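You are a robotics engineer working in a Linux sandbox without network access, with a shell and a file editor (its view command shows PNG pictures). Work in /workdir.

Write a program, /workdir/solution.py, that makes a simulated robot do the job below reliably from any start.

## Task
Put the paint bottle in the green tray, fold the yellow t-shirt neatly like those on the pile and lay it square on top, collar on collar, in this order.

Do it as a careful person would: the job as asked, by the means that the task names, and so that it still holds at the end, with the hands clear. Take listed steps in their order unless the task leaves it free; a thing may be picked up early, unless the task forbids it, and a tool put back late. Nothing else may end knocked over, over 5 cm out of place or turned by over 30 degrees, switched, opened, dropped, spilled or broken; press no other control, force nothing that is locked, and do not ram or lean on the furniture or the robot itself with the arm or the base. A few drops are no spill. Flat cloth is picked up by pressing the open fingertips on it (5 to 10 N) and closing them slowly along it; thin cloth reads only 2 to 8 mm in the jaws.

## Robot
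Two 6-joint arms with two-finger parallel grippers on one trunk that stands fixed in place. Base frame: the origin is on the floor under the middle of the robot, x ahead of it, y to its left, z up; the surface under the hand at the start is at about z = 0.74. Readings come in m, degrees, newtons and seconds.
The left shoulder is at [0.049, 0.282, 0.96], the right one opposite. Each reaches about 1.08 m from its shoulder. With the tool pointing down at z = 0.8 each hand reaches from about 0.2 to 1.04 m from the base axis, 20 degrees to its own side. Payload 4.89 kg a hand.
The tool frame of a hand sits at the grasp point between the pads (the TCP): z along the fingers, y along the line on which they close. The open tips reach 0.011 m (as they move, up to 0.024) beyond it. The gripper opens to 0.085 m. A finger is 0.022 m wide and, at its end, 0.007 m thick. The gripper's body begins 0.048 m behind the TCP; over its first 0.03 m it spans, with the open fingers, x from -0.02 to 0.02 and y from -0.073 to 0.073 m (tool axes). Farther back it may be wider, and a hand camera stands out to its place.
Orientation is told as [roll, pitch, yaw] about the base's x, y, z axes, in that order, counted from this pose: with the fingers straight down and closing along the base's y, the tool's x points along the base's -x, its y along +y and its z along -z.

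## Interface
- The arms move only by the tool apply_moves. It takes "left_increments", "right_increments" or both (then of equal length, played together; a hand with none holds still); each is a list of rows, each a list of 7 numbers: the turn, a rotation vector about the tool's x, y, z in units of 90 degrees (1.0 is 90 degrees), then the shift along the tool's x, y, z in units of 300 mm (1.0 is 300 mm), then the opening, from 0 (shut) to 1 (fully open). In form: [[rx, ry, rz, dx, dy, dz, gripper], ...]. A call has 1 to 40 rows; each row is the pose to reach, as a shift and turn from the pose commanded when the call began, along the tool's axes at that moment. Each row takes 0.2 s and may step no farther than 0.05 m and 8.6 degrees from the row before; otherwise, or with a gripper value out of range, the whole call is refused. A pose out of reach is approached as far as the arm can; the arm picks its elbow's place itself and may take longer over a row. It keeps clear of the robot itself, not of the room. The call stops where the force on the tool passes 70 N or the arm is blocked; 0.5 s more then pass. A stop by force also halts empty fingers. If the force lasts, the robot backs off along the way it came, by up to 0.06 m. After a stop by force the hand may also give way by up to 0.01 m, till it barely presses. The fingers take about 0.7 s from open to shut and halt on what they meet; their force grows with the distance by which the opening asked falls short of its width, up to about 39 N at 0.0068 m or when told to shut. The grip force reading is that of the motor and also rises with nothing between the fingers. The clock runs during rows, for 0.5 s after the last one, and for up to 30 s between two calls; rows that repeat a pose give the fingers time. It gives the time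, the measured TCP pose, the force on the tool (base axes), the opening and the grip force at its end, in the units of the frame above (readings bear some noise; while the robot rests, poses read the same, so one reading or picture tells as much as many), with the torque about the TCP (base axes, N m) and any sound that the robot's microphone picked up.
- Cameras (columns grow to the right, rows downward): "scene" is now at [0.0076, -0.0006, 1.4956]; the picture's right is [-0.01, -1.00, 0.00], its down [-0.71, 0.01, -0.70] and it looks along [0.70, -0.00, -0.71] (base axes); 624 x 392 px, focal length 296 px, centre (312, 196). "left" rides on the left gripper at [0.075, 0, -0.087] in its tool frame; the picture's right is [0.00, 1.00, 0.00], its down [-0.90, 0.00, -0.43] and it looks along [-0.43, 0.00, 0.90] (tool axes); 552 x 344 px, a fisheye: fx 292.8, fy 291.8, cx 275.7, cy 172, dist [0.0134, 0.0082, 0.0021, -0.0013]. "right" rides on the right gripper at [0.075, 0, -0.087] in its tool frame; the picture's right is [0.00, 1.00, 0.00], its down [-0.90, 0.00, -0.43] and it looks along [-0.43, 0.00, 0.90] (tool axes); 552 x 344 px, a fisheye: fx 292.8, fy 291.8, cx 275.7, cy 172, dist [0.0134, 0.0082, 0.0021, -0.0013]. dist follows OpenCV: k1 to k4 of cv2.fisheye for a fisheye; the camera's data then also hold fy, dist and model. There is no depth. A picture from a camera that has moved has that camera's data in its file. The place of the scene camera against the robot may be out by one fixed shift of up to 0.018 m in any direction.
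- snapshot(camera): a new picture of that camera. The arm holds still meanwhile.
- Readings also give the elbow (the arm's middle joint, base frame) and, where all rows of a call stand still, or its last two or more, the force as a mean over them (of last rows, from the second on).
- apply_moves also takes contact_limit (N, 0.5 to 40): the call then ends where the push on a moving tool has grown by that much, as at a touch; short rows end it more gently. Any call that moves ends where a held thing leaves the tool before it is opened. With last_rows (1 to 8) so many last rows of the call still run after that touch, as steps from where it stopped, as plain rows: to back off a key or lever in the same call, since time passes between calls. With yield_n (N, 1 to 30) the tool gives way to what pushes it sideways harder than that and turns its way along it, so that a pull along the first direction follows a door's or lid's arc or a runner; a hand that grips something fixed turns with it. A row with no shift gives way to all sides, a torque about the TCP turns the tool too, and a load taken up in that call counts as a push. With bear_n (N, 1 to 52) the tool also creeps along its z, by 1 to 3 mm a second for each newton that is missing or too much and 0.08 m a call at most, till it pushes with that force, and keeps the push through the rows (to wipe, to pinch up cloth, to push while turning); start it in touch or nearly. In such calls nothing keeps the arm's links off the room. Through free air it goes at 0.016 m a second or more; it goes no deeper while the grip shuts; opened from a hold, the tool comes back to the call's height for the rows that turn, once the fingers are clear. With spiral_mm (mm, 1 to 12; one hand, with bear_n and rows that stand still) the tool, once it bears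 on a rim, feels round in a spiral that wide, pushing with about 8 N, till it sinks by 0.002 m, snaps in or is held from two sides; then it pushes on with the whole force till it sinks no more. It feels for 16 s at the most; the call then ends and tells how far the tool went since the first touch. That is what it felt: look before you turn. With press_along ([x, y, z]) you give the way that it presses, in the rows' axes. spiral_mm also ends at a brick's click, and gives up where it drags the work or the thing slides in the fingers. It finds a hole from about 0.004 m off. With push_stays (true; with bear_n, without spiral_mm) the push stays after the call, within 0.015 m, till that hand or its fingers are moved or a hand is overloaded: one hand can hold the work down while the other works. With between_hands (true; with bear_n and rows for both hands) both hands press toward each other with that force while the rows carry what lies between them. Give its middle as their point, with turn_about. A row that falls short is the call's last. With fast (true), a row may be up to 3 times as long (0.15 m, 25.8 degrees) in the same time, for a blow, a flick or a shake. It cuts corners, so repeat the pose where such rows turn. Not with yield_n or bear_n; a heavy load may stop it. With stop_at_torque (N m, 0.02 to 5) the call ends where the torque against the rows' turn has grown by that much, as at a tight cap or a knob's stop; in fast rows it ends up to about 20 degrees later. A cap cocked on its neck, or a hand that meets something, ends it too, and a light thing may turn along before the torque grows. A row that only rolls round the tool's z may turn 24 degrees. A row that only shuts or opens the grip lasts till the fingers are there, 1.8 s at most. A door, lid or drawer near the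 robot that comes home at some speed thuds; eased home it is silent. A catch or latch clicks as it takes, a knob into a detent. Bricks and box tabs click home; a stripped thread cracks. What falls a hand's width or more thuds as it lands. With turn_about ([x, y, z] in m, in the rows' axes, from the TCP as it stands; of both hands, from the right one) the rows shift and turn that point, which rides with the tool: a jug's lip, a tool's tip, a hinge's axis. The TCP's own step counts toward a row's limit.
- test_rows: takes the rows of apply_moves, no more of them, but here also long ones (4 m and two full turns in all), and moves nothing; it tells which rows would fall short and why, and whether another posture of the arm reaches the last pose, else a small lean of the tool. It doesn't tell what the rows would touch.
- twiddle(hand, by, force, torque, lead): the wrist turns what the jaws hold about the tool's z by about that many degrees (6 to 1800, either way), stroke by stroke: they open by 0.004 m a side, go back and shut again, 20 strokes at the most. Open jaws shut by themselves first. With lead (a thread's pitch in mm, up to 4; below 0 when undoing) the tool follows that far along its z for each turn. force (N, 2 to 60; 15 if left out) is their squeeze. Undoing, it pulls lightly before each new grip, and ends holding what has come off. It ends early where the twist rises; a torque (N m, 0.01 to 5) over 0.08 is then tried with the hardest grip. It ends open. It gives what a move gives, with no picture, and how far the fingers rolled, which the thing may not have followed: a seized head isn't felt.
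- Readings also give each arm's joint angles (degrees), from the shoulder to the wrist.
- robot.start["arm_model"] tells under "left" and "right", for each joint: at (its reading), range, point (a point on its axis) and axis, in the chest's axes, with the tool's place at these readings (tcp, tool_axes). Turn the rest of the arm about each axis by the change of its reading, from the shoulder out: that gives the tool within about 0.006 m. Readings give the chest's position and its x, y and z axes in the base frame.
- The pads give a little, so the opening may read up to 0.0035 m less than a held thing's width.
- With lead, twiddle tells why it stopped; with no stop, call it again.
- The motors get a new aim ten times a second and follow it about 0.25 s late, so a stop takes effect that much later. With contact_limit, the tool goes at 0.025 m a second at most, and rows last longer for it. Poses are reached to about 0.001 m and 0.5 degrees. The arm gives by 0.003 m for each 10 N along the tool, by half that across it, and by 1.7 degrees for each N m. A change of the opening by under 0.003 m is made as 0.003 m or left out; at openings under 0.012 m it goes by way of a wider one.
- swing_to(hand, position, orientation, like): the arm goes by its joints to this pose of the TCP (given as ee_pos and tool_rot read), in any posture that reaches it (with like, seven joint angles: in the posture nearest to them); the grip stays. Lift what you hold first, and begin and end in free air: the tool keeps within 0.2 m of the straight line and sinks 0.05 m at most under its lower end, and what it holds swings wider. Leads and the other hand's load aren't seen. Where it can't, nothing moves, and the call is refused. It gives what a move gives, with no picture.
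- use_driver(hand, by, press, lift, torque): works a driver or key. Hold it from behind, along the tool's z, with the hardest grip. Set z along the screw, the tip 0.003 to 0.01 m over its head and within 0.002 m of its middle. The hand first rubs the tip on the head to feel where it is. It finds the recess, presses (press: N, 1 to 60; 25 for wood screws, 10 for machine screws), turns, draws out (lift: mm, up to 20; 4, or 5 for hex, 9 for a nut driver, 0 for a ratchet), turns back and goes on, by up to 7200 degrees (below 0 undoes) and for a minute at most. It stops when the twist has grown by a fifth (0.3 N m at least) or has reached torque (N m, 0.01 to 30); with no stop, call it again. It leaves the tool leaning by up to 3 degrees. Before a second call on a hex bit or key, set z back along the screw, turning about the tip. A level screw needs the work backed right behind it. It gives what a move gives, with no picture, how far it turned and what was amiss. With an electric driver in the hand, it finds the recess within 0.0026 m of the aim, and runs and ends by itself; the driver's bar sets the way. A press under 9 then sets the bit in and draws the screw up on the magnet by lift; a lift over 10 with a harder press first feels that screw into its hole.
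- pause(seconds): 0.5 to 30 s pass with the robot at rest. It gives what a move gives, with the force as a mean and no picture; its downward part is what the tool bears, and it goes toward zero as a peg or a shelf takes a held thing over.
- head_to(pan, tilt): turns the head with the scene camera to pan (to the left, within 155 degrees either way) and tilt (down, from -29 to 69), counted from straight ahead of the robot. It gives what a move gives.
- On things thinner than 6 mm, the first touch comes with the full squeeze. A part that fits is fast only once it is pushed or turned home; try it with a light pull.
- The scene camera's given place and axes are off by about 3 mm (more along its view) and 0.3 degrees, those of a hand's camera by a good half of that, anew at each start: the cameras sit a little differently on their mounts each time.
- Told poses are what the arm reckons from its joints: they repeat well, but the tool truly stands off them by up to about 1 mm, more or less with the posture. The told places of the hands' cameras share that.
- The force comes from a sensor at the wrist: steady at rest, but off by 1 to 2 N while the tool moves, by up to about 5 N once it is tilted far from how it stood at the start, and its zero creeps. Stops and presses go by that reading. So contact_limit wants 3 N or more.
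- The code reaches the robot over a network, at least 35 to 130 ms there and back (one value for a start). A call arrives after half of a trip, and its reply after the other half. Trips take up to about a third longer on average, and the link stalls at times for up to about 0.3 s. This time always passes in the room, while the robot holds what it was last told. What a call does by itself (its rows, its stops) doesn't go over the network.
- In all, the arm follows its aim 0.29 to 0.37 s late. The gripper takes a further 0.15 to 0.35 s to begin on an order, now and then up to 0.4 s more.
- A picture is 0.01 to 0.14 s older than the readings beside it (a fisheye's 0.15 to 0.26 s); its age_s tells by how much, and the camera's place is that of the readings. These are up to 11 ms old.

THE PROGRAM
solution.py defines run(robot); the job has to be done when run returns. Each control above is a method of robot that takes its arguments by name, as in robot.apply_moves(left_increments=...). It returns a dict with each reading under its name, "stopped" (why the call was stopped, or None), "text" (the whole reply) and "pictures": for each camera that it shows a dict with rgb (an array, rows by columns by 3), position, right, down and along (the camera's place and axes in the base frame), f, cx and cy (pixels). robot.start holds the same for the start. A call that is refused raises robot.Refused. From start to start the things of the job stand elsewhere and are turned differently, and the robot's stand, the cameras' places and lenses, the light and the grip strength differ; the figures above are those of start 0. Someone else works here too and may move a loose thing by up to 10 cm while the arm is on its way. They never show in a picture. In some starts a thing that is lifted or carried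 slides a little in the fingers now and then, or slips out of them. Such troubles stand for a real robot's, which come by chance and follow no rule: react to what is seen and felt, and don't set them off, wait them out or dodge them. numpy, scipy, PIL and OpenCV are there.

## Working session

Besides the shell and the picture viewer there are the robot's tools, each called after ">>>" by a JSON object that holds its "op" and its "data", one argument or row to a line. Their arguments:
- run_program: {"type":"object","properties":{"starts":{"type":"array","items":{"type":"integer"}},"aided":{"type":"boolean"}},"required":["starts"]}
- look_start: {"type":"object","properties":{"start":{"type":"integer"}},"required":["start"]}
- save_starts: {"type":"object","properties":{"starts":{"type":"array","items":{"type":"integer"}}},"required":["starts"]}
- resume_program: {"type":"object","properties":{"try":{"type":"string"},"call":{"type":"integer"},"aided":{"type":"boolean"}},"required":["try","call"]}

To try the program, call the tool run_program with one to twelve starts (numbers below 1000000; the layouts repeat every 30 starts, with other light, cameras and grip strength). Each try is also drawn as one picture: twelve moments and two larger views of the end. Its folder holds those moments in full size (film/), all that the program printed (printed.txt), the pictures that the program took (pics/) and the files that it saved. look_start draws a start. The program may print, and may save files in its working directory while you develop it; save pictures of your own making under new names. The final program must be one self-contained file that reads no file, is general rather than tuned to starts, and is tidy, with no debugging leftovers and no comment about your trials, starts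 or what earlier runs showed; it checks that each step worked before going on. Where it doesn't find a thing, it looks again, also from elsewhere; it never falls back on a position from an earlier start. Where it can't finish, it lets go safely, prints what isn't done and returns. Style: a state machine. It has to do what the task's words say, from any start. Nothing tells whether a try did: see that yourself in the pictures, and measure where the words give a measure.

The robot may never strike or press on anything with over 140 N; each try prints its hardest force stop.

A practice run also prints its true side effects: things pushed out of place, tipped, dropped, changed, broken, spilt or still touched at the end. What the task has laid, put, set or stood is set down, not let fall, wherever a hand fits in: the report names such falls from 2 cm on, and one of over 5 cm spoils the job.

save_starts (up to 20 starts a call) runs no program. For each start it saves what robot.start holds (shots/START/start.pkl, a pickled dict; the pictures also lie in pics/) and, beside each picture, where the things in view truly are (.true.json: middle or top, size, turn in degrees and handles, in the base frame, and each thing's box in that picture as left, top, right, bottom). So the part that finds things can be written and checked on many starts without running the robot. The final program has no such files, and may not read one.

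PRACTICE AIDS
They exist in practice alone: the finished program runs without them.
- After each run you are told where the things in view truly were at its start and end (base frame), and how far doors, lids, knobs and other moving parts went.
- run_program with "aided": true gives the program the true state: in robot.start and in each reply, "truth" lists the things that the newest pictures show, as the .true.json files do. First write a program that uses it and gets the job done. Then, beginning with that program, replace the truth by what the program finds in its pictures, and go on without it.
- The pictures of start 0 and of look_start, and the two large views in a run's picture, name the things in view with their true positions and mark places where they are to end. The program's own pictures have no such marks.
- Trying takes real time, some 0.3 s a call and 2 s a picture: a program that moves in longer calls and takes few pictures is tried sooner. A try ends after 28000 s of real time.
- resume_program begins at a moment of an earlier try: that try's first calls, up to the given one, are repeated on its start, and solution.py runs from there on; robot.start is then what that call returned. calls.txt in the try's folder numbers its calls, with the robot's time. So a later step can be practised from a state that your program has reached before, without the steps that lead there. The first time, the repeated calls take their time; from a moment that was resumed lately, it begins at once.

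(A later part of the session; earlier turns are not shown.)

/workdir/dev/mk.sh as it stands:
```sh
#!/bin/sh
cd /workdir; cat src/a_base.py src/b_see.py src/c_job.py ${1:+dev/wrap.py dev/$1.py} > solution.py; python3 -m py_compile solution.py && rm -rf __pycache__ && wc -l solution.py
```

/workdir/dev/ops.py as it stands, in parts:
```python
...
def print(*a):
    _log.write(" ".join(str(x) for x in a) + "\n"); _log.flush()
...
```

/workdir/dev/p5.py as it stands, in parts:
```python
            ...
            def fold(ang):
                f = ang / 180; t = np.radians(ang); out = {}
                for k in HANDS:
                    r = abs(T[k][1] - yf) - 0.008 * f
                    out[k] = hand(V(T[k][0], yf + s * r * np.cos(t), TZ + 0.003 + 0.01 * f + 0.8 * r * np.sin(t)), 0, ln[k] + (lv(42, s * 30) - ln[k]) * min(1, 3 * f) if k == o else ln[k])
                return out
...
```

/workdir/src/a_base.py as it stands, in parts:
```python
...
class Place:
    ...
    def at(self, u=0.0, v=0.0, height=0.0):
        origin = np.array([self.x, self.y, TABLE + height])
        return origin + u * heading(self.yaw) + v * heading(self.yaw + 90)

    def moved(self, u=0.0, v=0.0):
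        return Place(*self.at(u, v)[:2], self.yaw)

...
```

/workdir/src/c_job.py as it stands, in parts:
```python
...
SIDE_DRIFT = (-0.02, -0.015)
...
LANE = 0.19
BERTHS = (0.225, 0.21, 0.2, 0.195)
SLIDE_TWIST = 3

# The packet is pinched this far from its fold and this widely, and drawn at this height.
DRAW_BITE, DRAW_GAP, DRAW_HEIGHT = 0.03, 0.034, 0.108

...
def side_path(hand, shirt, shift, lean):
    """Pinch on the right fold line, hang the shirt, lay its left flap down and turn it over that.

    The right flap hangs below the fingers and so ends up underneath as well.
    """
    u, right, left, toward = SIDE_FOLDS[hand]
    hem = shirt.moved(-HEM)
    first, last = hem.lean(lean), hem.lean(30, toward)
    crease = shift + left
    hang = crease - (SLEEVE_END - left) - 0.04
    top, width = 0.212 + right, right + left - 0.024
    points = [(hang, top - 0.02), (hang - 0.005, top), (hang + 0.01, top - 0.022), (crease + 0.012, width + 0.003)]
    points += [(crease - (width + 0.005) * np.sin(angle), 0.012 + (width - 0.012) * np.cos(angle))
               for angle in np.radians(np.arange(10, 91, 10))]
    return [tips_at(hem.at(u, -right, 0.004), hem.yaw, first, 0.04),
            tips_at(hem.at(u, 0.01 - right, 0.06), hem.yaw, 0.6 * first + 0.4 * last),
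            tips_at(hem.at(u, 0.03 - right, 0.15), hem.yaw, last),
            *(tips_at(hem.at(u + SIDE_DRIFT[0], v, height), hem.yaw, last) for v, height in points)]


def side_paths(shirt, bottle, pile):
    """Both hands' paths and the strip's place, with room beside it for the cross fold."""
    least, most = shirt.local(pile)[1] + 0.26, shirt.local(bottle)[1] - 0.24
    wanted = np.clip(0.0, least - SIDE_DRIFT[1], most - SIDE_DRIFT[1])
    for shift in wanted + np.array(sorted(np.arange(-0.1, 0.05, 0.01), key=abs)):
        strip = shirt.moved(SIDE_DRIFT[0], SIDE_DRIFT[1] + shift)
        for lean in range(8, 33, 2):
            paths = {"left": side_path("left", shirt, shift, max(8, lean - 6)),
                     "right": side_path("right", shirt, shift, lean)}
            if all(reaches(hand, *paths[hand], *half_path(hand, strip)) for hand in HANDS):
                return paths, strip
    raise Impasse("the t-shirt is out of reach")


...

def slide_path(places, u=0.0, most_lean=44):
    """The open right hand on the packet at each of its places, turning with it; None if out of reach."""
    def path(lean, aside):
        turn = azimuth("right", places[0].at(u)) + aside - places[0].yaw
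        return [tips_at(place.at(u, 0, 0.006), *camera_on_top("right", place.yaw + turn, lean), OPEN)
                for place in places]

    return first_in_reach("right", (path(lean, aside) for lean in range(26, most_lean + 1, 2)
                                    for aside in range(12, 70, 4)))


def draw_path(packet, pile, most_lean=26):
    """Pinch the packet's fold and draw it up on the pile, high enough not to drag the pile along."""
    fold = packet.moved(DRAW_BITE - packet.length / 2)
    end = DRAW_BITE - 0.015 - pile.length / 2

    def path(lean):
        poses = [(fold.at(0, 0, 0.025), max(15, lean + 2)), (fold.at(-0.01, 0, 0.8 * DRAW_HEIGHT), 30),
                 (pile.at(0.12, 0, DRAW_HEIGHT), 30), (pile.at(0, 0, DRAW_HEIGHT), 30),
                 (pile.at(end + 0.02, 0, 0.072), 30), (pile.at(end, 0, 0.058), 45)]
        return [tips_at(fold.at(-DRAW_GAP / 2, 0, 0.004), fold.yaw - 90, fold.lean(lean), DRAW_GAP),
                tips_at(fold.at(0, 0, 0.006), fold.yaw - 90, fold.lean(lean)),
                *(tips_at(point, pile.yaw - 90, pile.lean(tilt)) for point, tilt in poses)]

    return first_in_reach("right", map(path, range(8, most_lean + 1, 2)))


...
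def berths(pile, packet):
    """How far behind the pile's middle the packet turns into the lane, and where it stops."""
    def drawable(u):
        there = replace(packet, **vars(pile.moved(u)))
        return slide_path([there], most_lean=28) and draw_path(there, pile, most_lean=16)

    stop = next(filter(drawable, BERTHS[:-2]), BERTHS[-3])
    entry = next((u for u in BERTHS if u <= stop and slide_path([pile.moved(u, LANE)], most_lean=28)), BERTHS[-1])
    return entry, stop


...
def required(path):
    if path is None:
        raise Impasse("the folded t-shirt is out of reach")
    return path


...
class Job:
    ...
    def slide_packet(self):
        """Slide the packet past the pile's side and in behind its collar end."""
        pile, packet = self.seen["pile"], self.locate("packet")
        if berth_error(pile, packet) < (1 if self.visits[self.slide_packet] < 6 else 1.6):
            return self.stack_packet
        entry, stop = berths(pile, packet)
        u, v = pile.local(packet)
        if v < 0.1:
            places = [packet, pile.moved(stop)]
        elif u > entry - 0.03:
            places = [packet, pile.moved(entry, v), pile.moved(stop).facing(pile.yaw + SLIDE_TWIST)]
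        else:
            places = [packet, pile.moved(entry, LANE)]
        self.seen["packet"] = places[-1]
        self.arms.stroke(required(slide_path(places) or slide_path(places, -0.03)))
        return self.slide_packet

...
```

```bash
cd /workdir && cat > dev/synth.py <<'EOF'
import sys; sys.path.insert(0,'/workdir/dev')
import fake2, numpy as np
from lay import layout as real
known={3:(.823,-.451,-93),4:(.808,-.48,-92),14:(.851,-.471,-68),23:(.863,-.436,-104),27:(.895,-.487,-95),24:(.81,-.517,-94),5:(.822,-.492,-89)}
def rel(n):
    L=real(n); s=L['shirt']; o=np.array([s['own_corners'][0][0],s['centre'][1]])
    P=known.get(n) or (*L['pile'][0]['centre'][:2],L['pile'][0]['yaw'])
    return np.array(P[:2])-o,P[2],np.array(L['bottle'][0]['centre'][:2])-o,np.array(L['tray'][0]['centre'][:2])-o
def layout(k):
    n,i=k%30,k//30; x0,yc=STANDS[i]; o=np.array([x0,yc]); p,yaw,b,t=rel(n)
    return dict(shirt=dict(own_corners=[[x0]],centre=[x0+.18,yc]),pile=[dict(centre=list(o+p),yaw=yaw)],bottle=[dict(centre=list(o+b))],tray=[dict(centre=list(o+t),yaw=0)])
STANDS=[tuple(map(float,a.split(','))) for a in sys.argv[1:]]
fake2.layout=layout
def go(k):
    try: r=fake2.go(k)
    except Exception as e: r=f'{k} EXC {e!r}'
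    L=layout(k); P=L['pile'][0]
    return k,'pile %.3f %.3f %d '%(*P['centre'],P['yaw']+90),r
if __name__=='__main__':
    from multiprocessing import Pool
    with Pool(4) as p: R=p.map(go,range(30*len(STANDS)),chunksize=2)
    for i,st in enumerate(STANDS):
        bad=[r for r in R if r[0]//30==i and (not r[2].endswith('Done.') or 'Giving' in r[2])]
        print(st,len(bad),'of 30')
        for k,p,r in bad[:8]: print('   ',k%30,p,r.split('|',1)[-1].replace('\n',' // ')[:210])
EOF
time python3 dev/synth.py .716,-.075 .716,-.025 .666,-.125 .666,.075 .616,.075 .616,-.125 .566,-.075
```

```text
(0.716, -0.075) 4 of 30
    10 pile 0.907 -0.465 -23   shift -0.040 lean 24 | (0.195, 0.21) | Giving up: the folded t-shirt is out of reach // Not done: lay the t-shirt square on the pile
    13 pile 0.939 -0.407 19   shift -0.038 lean 24 | (0.195, 0.21) | slide() 36 | slide(-0.03,) 42 | Giving up: the folded t-shirt is out of reach // Not done: lay the t-shirt square on the pile
    23 pile 0.913 -0.436 -14   shift -0.040 lean 24 | (0.195, 0.21) | Giving up: the folded t-shirt is out of reach // Not done: lay the t-shirt square on the pile
    27 pile 0.945 -0.437 -5   shift -0.042 lean 24 | (0.195, 0.21) | Giving up: the folded t-shirt is out of reach // Not done: lay the t-shirt square on the pile
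(0.716, -0.025) 30 of 30
    0 pile 0.885 -0.423 22   Giving up: the t-shirt is out of reach // Not done: fold the t-shirt; lay the t-shirt square on the pile
    1 pile 0.822 -0.447 -4   Giving up: the t-shirt is out of reach // Not done: fold the t-shirt; lay the t-shirt square on the pile
    2 pile 0.829 -0.431 2   Giving up: the t-shirt is out of reach // Not done: fold the t-shirt; lay the t-shirt square on the pile
    3 pile 0.872 -0.451 -3   Giving up: the t-shirt is out of reach // Not done: fold the t-shirt; lay the t-shirt square on the pile
    4 pile 0.858 -0.430 -2   Giving up: the t-shirt is out of reach // Not done: fold the t-shirt; lay the t-shirt square on the pile
    5 pile 0.822 -0.442 1   Giving up: the t-shirt is out of reach // Not done: fold the t-shirt; lay the t-shirt square on the pile
    6 pile 0.864 -0.416 -10   Giving up: the t-shirt is out of reach // Not done: fold the t-shirt; lay the t-shirt square on the pile
    7 pile 0.824 -0.398 6   Giving up: the t-shirt is out of reach // Not done: fold the t-shirt; lay the t-shirt square on the pile
(0.666, -0.125) 0 of 30
(0.666, 0.075) 8 of 30
    7 pile 0.774 -0.298 6   shift -0.090 lean 26 | (0.225, 0.225) | slide() 26 | draw 8 | Done. //   29 fold_in_half>pinch>press {'pile_right7': -0.007} //   30 fold_in_half>pinch>press {'pile_right7': -0.007} //   31 fold_in_half>pinch 
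    10 pile 0.857 -0.315 -23   shift -0.090 lean 26 | (0.195, 0.225) | slide(-0.03,) 36 | draw 8 | Done. //   29 fold_in_half>pinch>press {'pile_right7': -0.005} //   30 fold_in_half>pinch>press {'pile_right7': -0.005} //   31 fold_in_half>
    12 pile 0.817 -0.296 -32   shift -0.098 lean 26 | (0.195, 0.225) | slide() 34 | draw 8 | Done. //   28 fold_in_half>pinch>press {'pile_right7': -0.002} //   29 fold_in_half>pinch>press {'pile_right7': -0.002} //   30 fold_in_half>pinch 
    13 pile 0.889 -0.257 19   shift -0.098 lean 26 | (0.195, 0.21) | slide() 36 | slide() 42 | draw 20 | Done. //   28 fold_in_half>pinch>press {'pile_right7': -0.002} //   29 fold_in_half>pinch>press {'pile_right7': -0.002} //   30 fold_i
    15 pile 0.800 -0.282 -30   shift -0.090 lean 26 | (0.195, 0.225) | slide() 28 | draw 8 | Done. //   28 fold_in_half>pinch>press {'pile_right7': -0.002} //   29 fold_in_half>pinch>press {'pile_right7': -0.002} //   30 fold_in_half>pinch 
    23 pile 0.863 -0.286 -14   shift -0.090 lean 26 | (0.195, 0.225) | slide(-0.03,) 36 | draw 12 | Done. //   28 fold_in_half>pinch>press {'pile_right7': -0.002} //   29 fold_in_half>pinch>press {'pile_right7': -0.002} //   30 fold_in_half
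    25 pile 0.838 -0.291 -4   shift -0.090 lean 26 | (0.195, 0.225) | slide() 32 | slide() 30 | draw 8 | Done. //   29 fold_in_half>pinch>press {'pile_right7': -0.005} //   30 fold_in_half>pinch>press {'pile_right7': -0.005} //   31 fold_i
    27 pile 0.895 -0.287 -5   shift -0.092 lean 26 | (0.195, 0.21) | slide(-0.03,) 44 | draw 18 | Done. //   28 fold_in_half>pinch>press {'pile_right7': -0.002} //   29 fold_in_half>pinch>press {'pile_right7': -0.002} //   30 fold_in_half>
(0.616, 0.075) 0 of 30
(0.616, -0.125) 0 of 30
(0.566, -0.075) 0 of 30
real	6m37.210s
user	13m4.902s
sys	0m1.172s
```

```bash
cd /workdir && python3 - <<'EOF'
def edit(p,pairs):
    s=open(p).read()
    for a,b in pairs:
        assert s.count(a)==1,(a,s.count(a)); s=s.replace(a,b)
    open(p,'w').write(s)
edit('src/c_job.py',[
('first, last = hem.lean(lean), hem.lean(30, toward)','first, last = hem.lean(lean), hem.lean(max(30, lean), toward)'),
('''    for shift in wanted + np.array(sorted(np.arange(-0.1, 0.05, 0.01), key=abs)):
        strip = shirt.moved(SIDE_DRIFT[0], SIDE_DRIFT[1] + shift)
        for lean in range(8, 33, 2):
''','''    shifts = wanted + np.array(sorted(np.arange(-0.1, 0.05, 0.01), key=abs))
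    for leans, shift in product((range(8, 31, 2), range(32, 45, 2)), shifts):
        strip = shirt.moved(SIDE_DRIFT[0], SIDE_DRIFT[1] + shift)
        for lean in leans:
'''),
('''def slide_path(places, u=0.0, most_lean=44):
    """The open right hand on the packet at each of its places, turning with it; None if out of reach."""
    def path(lean, aside):
''','''def slide_path(places, holds=((0.0, 44), (-0.03, 44), (-0.055, 50))):
    """The open right hand on the packet at each of its places, turning with it; None if out of reach.

    Each of the holds tells where along the packet the hand presses and how far it may lean there.
    """
    def path(u, lean, aside):
'''),
('''(path(lean, aside) for lean in range(26, most_lean + 1, 2)
                                    for aside in range(12, 70, 4)))''','''(path(u, lean, aside) for u, most_lean in holds
                                    for lean in range(26, most_lean + 1, 2) for aside in range(12, 70, 4)))'''),
('required(slide_path(places) or slide_path(places, -0.03))','required(slide_path(places))'),
('''    def drawable(u):
        there = replace(packet, **vars(pile.moved(u)))
        return slide_path([there], most_lean=28) and draw_path(there, pile, most_lean=16)

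    stop = next(filter(drawable, BERTHS[:-2]), BERTHS[-3])
    entry = next((u for u in BERTHS if u <= stop and slide_path([pile.moved(u, LANE)], most_lean=28)), BERTHS[-1])
    return entry, stop
''','''    def handy(u, v=0.0):
        return slide_path([pile.moved(u, v)], holds=[(0.0, 28)])

    far, near = BERTHS
    roomy = handy(far) and draw_path(replace(packet, **vars(pile.moved(far))), pile, most_lean=16)
    stop = far if roomy else near
    return next((u for u in (stop, near, 0.2) if handy(u, LANE)), 0.195), stop
'''),
('BERTHS = (0.225, 0.21, 0.2, 0.195)','BERTHS = (0.225, 0.21)'),
('def draw_path(packet, pile, most_lean=26):','def draw_path(packet, pile, most_lean=38):'),
('''    fold = packet.moved(DRAW_BITE - packet.length / 2)
    end = DRAW_BITE - 0.015 - pile.length / 2
''','''    fold, line = packet.moved(DRAW_BITE - packet.length / 2, DRAW_ASIDE), pile.moved(0, DRAW_ASIDE)
    end = DRAW_BITE - 0.015 - pile.length / 2
'''),
('''(fold.at(-0.01, 0, 0.8 * DRAW_HEIGHT), 30),
                 (pile.at(0.12, 0, DRAW_HEIGHT), 30), (pile.at(0, 0, DRAW_HEIGHT), 30),
                 (pile.at(end + 0.02, 0, 0.072), 30), (pile.at(end, 0, 0.058), 45)]''','''(fold.at(-0.01, 0, 0.8 * DRAW_HEIGHT), max(30, lean + 2)),
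                 (line.at(0.12, 0, DRAW_HEIGHT), max(30, lean + 2)), (line.at(0, 0, DRAW_HEIGHT), 30),
                 (line.at(end + 0.02, 0, 0.072), 30), (line.at(end, 0, 0.058), 45)]'''),
('''# The packet is pinched this far from its fold and this widely, and drawn at this height.
DRAW_BITE, DRAW_GAP, DRAW_HEIGHT = 0.03, 0.034, 0.108''','''# The packet is pinched this far from its fold, left of its middle and widely, and drawn at this height.
DRAW_BITE, DRAW_ASIDE, DRAW_GAP, DRAW_HEIGHT = 0.03, 0.004, 0.034, 0.108'''),
])
EOF
sed -n '/^def half_path/,/^def slide_path/p' src/c_job.py | head -20; time python3 dev/synth.py .716,-.075 .716,-.025 .716,-.125
```

```text
def half_path(hand, strip):
    """Pinch halfway along the strip, lift it and lay the collar half back over the lower one."""
    hem, v, yaw = strip.moved(-HEM), HALF_V * SIDE[hand], strip.yaw - 90 * SIDE[hand]
    inward = strip.lean(28, -90 * SIDE[hand])
    start = HALF_U + HALF_SLIDE
    end = start + HALF_FORTH - HALF_BACK
    points = [(start, 0.006, 14), (start, 0.05, 14), (start + 0.3 * HALF_FORTH, HALF_LIFT, 18),
              (start + HALF_FORTH, HALF_LIFT, 18), (end + HALF_LIFT + 0.01, HALF_LIFT - 0.005, 22),
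              (end + 0.025, 0.04, 22), (end, 0.018, 22)]
    return [tips_at(hem.at(HALF_U - 0.03, 0.1 * SIDE[hand], 0.12), yaw, inward, HALF_GAP),
            tips_at(hem.at(HALF_U, v, 0.004), yaw, inward, HALF_GAP),
            *(tips_at(hem.at(u, v, height), yaw, inward + strip.lean(lean)) for u, height, lean in points)]


def slide_path(places, holds=((0.0, 44), (-0.03, 44), (-0.055, 50))):
(0.716, -0.075) 4 of 30
    10 pile 0.907 -0.465 -23   shift -0.040 lean 24 | (0.195, 0.21) | slide() 40 | draw 18 | Done. //   46 slide_packet>stroke {'pile_right1': -0.003}
    13 pile 0.939 -0.407 19   shift -0.038 lean 24 | (0.195, 0.21) | slide() 36 | slide() 42 | draw 28 | Done. //   50 stack_packet>pinch>press {'pile_right1': -0.004} //   51 stack_packet>pinch>press {'pile_right1': -0.004} //   52 stack_
    23 pile 0.913 -0.436 -14   shift -0.040 lean 24 | (0.195, 0.21) | slide() 36 | draw 20 | Done. //   45 slide_packet>stroke {'pile_right1': -0.006}
    27 pile 0.945 -0.437 -5   shift -0.042 lean 24 | (0.195, 0.21) | slide() 40 | TAPE -0.001 | draw 30 | Done. //   45 slide_packet>stroke {'pile_right1': -0.004} //   50 stack_packet>pinch>press {'pile_right1': -0.001} //   51 stack_pack
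(0.716, -0.025) 30 of 30
    0 pile 0.885 -0.423 22   shift -0.000 lean 44 | (0.21, 0.21) | slide() 26 | slide() 30 | draw 12 | Done. //   20 fold_sides>pinch>press {'arms': -0.025} //   21 fold_sides>pinch>press {'arms': -0.025} //   22 fold_sides>pinch {'arms':
    1 pile 0.822 -0.447 -4   shift -0.000 lean 44 | (0.225, 0.225) | slide() 26 | draw 8 | Done. //   20 fold_sides>pinch>press {'arms': -0.025} //   21 fold_sides>pinch>press {'arms': -0.025} //   22 fold_sides>pinch {'arms': -0.025} // 
    2 pile 0.829 -0.431 2   shift -0.000 lean 44 | (0.225, 0.225) | slide() 26 | draw 8 | Done. //   20 fold_sides>pinch>press {'arms': -0.025} //   21 fold_sides>pinch>press {'arms': -0.025} //   22 fold_sides>pinch {'arms': -0.025} // 
    3 pile 0.872 -0.451 -3   shift -0.004 lean 44 | (0.195, 0.21) | slide() 30 | draw 12 | Done. //   19 fold_sides>pinch>press {'arms': -0.025} //   20 fold_sides>pinch>press {'arms': -0.025} //   21 fold_sides>pinch {'arms': -0.025} // 
    4 pile 0.858 -0.430 -2   shift -0.000 lean 44 | (0.2, 0.225) | slide() 28 | slide() 30 | draw 12 | Done. //   20 fold_sides>pinch>press {'arms': -0.025} //   21 fold_sides>pinch>press {'arms': -0.025} //   22 fold_sides>pinch {'arms':
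    5 pile 0.822 -0.442 1   shift -0.000 lean 44 | (0.225, 0.225) | slide() 26 | draw 8 | Done. //   20 fold_sides>pinch>press {'arms': -0.025} //   21 fold_sides>pinch>press {'arms': -0.025} //   22 fold_sides>pinch {'arms': -0.025} // 
    6 pile 0.864 -0.416 -10   shift -0.023 lean 40 | (0.195, 0.225) | slide() 34 | draw 12 | Done. //   19 fold_sides>pinch>press {'arms': -0.029} //   20 fold_sides>pinch>press {'arms': -0.029} //   21 fold_sides>pinch {'arms': -0.029}
    7 pile 0.824 -0.398 6   shift -0.000 lean 44 | (0.225, 0.225) | slide() 26 | draw 8 | Done. //   20 fold_sides>pinch>press {'arms': -0.025} //   21 fold_sides>pinch>press {'arms': -0.025} //   22 fold_sides>pinch {'arms': -0.025} // 
(0.716, -0.125) 3 of 30
    10 pile 0.907 -0.515 -23   shift -0.000 lean 20 | (0.195, 0.21) | slide() 38 | draw 20 | Done. //   46 slide_packet>stroke {'pile_right1': -0.005}
    13 pile 0.939 -0.457 19   shift -0.008 lean 20 | (0.195, 0.21) | slide() 32 | slide() 40 | draw 28 | Done. //   50 stack_packet>pinch>press {'pile_right1': -0.004} //   51 stack_packet>pinch>press {'pile_right1': -0.004} //   52 stack_
    27 pile 0.945 -0.487 -5   shift -0.012 lean 20 | (0.195, 0.21) | slide() 38 | slide() 36 | TAPE -0.003 | draw 32 | Done. //   45 slide_packet>stroke {'pile_right1': -0.007} //   50 stack_packet>pinch>press {'pile_right1': 0.001} //   5
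real	3m16.025s
user	6m22.854s
sys	0m0.637s
```

```bash
cd /workdir && python3 - <<'EOF'
p='src/c_job.py'; s=open(p).read()
a='''    for leans, shift in product((range(8, 31, 2), range(32, 45, 2)), shifts):
        strip = shirt.moved(SIDE_DRIFT[0], SIDE_DRIFT[1] + shift)
        for lean in leans:
'''
assert a in s
s=s.replace(a,'''    for (least_lean, most_lean), shift in product(((8, 30), (32, 36), (38, 44)), shifts):
        strip = shirt.moved(SIDE_DRIFT[0], SIDE_DRIFT[1] + shift)
        for lean in range(least_lean, most_lean + 1, 2):
''')
open(p,'w').write(s)
EOF
python3 dev/fake2.py $(seq 0 29) 2>&1 | cut -d' ' -f1,4- | sed 's/ | Done.//; s/shift //; s/slide() /s/g' | cut -c1-100 | paste - - ; sed -n '/^TABLE_VIEWS/,$p' src/c_job.py | sed -n '1,52p;118,260p'
```

```text
0 B r45 | -0.000 lean 8 | (0.225, 0.225) | s26 | draw 8	1 B r45 | -0.000 lean 8 | (0.225, 0.225) | s26 | draw 8
2 B r45 | -0.000 lean 10 | (0.225, 0.225) | s26 | draw 8	3 B r45 | -0.004 lean 16 | (0.225, 0.225) | s26 | draw 8
4 B r45 | -0.000 lean 10 | (0.225, 0.225) | s26 | draw 8	5 B r45 | -0.040 lean 24 | (0.195, 0.21) | s32 | s34 | draw 22
6 B r45 | -0.023 lean 16 | (0.225, 0.225) | s28 | draw 8	7 B r45 | -0.000 lean 8 | (0.225, 0.225) | s26 | draw 8
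8 B r45 | -0.050 lean 20 | (0.225, 0.225) | s26 | draw 8	9 B r45 | -0.050 lean 20 | (0.21, 0.225) | s26 | draw 8
10 B r45 | -0.000 lean 8 | (0.195, 0.225) | s38 | TAPE 0.009 | draw 12	11 B r45 | -0.000 lean 8 | (0.225, 0.225) | s26 | draw 8
12 B r45 | -0.008 lean 8 | (0.225, 0.225) | s26 | draw 8	13 B r45 | -0.008 lean 16 | (0.21, 0.21) | s30 | s34 | draw 16
14 B r45 | -0.000 lean 10 | (0.225, 0.225) | s26 | draw 8	15 B r45 | -0.000 lean 8 | (0.225, 0.225) | s26 | draw 8
16 B l45 | -0.050 lean 20 | (0.2, 0.21) | s28 | draw 10	17 B r45 | -0.000 lean 8 | (0.225, 0.225) | s26 | draw 8
18 B r45 | -0.040 lean 24 | (0.195, 0.225) | s32 | draw 8	19 B r45 | -0.021 lean 14 | (0.225, 0.225) | s26 | draw 8
20 B r45 | -0.000 lean 10 | (0.2, 0.225) | s28 | draw 8	21 B r45 | -0.000 lean 8 | (0.225, 0.225) | s26 | draw 8
22 B r45 | -0.000 lean 8 | (0.225, 0.225) | s26 | draw 8	23 B r45 | -0.000 lean 10 | (0.195, 0.225) | s36 | draw 12
24 B r45 | -0.000 lean 8 | (0.225, 0.225) | s26 | TAPE 0.006 | draw 8	25 B r45 | -0.000 lean 8 | (0.225, 0.225) | s26 | draw 8
26 B r45 | -0.010 lean 8 | (0.225, 0.225) | s26 | draw 8	27 B r45 | -0.012 lean 8 | (0.195, 0.21) | s38 | TAPE -0.003 | draw 16
28 B r45 | -0.000 lean 8 | (0.225, 0.225) | s26 | draw 8	29 B r45 | -0.000 lean 8 | (0.2, 0.225) | s26 | draw 8
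TABLE_VIEWS = [Place(0.8, y, 0.0) for y in (-0.1, -0.45, 0.25, -0.7, 0.5)]
MOST_VISITS, MOST_TOUCHES = 8, 5
NEAT = 0.025
PUT, FOLD, STACK = "put the paint bottle in the tray", "fold the t-shirt", "lay the t-shirt square on the pile"


class Job:
    """Each state is a method that returns the next state, or None when the job is done."""

    def __init__(self, robot):
        self.arms = Arms(robot)
        self.not_done = [PUT, FOLD, STACK]
        self.seen, self.visits = {}, Counter()
        self.finders = {
            "paint bottle": (find_bottle, 0.3),
            "tray": (find_tray, 0.3),
            "flat t-shirt": (lambda picture: find_spread(picture, SHIRT, 0.004, 0.008), 0.47),
            "strip": (lambda picture: find_spread(picture, STRIP, 0.01, 0.011), 0.47),
            "packet": (lambda picture: find_folded(picture, PACKET_LEVEL, self.seen["pile"]), 0.32),
            "pile": (lambda picture: find_folded(picture, PILE_LEVEL, self.seen.get("packet")), 0.34),
            "stack": (lambda picture: find_folded(picture, STACK_LEVEL), 0.36)}

    def search(self, name):
        """Look from above where a thing is expected, then from around there, then all along the table."""
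        find, height = self.finders[name]
        near = self.seen[name].facing(0)
        for place in [near, near.moved(0.02, 0.08), near.moved(-0.06, -0.08), *TABLE_VIEWS]:
            found = find(self.arms.look_down(place, height if place is near else height + 0.07))
            if found and found.distance(place) > 0.035:
                found = find(self.arms.look_down(found, height)) or found
            if found:
                self.seen[name] = found
                return found
        return None

    def locate(self, name):
        found = self.search(name)
        if found is None:
            raise Impasse(f"no {name} was found")
        return found

    def survey(self):
        missing = ["paint bottle", "tray", "flat t-shirt", "pile"]
        for height in (0.47, 0.36):
            for place in TABLE_VIEWS:
                picture = self.arms.look_down(place, height)
                self.seen.update({name: self.finders[name][0](picture) for name in missing})
                missing = [name for name in missing if self.seen[name] is None]
                if not missing:
                    return self.move_bottle
        raise Impasse(f"no {' and no '.join(missing)} was found")

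    # The shirt

    def follow(self, paths, step):
        """Take cloth that the hands hold along their paths together."""
        self.arms.go(*(dict(zip(paths, poses)) for poses in zip(*paths.values())), step=step)
        self.arms.check_cloth(paths)

    def resume_fold(self, before, after):
        """The shirt as it is before a fold, or None if a try that was cut short may have made the fold."""
        return self.search(before) if after in self.seen else self.locate(before)

    def fold_sides(self):
        shirt = self.resume_fold("flat t-shirt", "strip")
        if shirt is None:
            return self.fold_in_half
        paths, self.seen["strip"] = side_paths(shirt, self.seen["paint bottle"], self.seen["pile"])
        grips = {hand: path.pop(0) for hand, path in paths.items()}
        self.arms.travel(right=raised("right", grips["right"], 0.1),
                         left=raised("left", grips["left"].shifted(shirt.at(-0.04, 0.03) - shirt.at()), 0.1))
        self.arms.pinch(grips)
        self.follow(paths, 0.025)
        self.arms.release(HANDS, -0.0225 * heading(shirt.yaw + 90), 0.045)
        return self.fold_in_half

    def fold_in_half(self):
        strip = self.resume_fold("strip", "packet")
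        if strip is None:
            return self.check_fold
        self.seen["packet"] = strip.moved(HALF_SLIDE + HALF_FORTH - HALF_BACK + 0.05)
        paths = {hand: half_path(hand, strip) for hand in ("right", "left")}
        self.arms.travel(**{hand: path.pop(0) for hand, path in paths.items()})
        self.arms.pinch({hand: path.pop(0) for hand, path in paths.items()})
        self.follow(paths, 0.025)
        self.arms.release(HANDS, -0.02 * heading(strip.yaw) + 0.007 * UP)
        return self.check_fold

    def check_fold(self):
        packet, pile = self.locate("packet"), self.locate("pile")
        if max(abs(packet.length - pile.length), abs(packet.width - pile.width)) > 0.04:
            raise Impasse("the folded t-shirt is not the size of those on the pile")
        self.not_done.remove(FOLD)
        return self.slide_packet

    def slide_packet(self):
        """Slide the packet past the pile's side and in behind its collar end."""
        pile, packet = self.seen["pile"], self.locate("packet")
        if berth_error(pile, packet) < (1 if self.visits[self.slide_packet] < 6 else 1.6):
            return self.stack_packet
        entry, stop = berths(pile, packet)
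        u, v = pile.local(packet)
        if v < 0.1:
            places = [packet, pile.moved(stop)]
        elif u > entry - 0.03:
            places = [packet, pile.moved(entry, v), pile.moved(stop).facing(pile.yaw + SLIDE_TWIST)]
        else:
            places = [packet, pile.moved(entry, LANE)]
        self.seen["packet"] = places[-1]
        self.arms.stroke(required(slide_path(places)))
        return self.slide_packet

    def stack_packet(self):
        pile, packet = self.locate("pile"), self.locate("packet")
        if berth_error(pile, packet) > 2:
            return self.slide_packet
        path = required(draw_path(packet, pile))
        self.arms.travel(right=raised("right", path[0], 0.07))
        self.arms.pinch({"right": path[0]}, (DRAW_GAP / 2 - 0.002) * heading(packet.yaw))
        self.follow({"right": path[2:]}, 0.015)
        self.arms.release(["right"], -0.026 * heading(pile.yaw) + 0.012 * UP)
        self.seen["stack"] = pile
        return self.square_stack

    def square_stack(self):
        """Slide the shirt on the pile till collar lies on collar, and push in what sticks out at a side."""
        stack, pile = self.locate("stack"), self.seen["pile"]
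        shirt = stack.mark.facing(stack.mark.yaw - PRINT_TWIST).moved(PRINT_BACK, -PRINT_ASIDE)
        u, v = stack.border_from(pile)
        farthest = v[np.argmax(np.abs(v))]
        if self.visits[self.square_stack] > MOST_TOUCHES:
            return self.smooth_stack
        if max(shirt.moved(end).distance(pile.moved(end)) for end in (-0.05, 0.08)) > 0.008:
            self.arms.stroke(required(stack_path([(shirt.moved(0.01), OPEN), (pile.moved(0.01), OPEN)])), 3)
        elif abs(farthest) > pile.width / 2 + MOST_OVERHANG:
            path = required(tuck_path(pile, u[np.abs(v - farthest) < 0.004].mean(), farthest))
            self.arms.travel(right=path[0])
            self.arms.go(*({"right": pose} for pose in path[1:]), step=0.007)
        else:
            return self.smooth_stack
        return self.square_stack

    def smooth_stack(self):
        """Spread the fingers lightly over the ridge that the pinch has left."""
        ridge = self.seen["pile"].moved(-0.05)
        self.arms.stroke(required(stack_path([(ridge, gap) for gap in np.arange(0.045, 0.076, 0.005)])), 1.5)
        return self.check_stack

    def check_stack(self):
        """See that the shirt covers the pile, then once more that the bottle is in the tray."""
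        stack, pile = self.locate("stack"), self.seen["pile"]
        u, v = stack.border_from(pile)
        overhang = max(np.abs(u).max() - pile.length / 2, np.abs(v).max() - pile.width / 2)
        if max(overhang, stack.mark.distance(pile.mark)) > NEAT:
            raise Impasse("the t-shirt does not lie square on the pile")
        self.not_done = [PUT]
        return self.move_bottle

    def park(self):
        self.arms.travel()


def run(robot):
    job = Job(robot)
    state = job.survey
    try:
        while state:
            job.visits[state] += 1
            if job.visits[state] > MOST_VISITS:
                raise Impasse(f"{state.__name__} keeps failing")
            try:
                state = state()
            except Setback as setback:
                print(f"Trying again: {setback}")
                job.arms.let_go()
    except (Impasse, robot.Refused) as reason:
        print(f"Giving up: {reason}")
        job.arms.let_go()
    print("Not done: " + "; ".join(job.not_done) if job.not_done else "Done.")
```

```bash
cd /workdir; ls; cat dev/mk.sh; wc -l solution.py src/*
```

```text
dev
pics
runs
shots
solution.py
src
src_ctx5
start0
summ.py
#!/bin/sh
cd /workdir; cat src/a_base.py src/b_see.py src/c_job.py ${1:+dev/wrap.py dev/$1.py} > solution.py; python3 -m py_compile solution.py && rm -rf __pycache__ && wc -l solution.py
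  933 solution.py
  311 src/a_base.py
  211 src/b_see.py
  415 src/c_job.py
 1870 total
```

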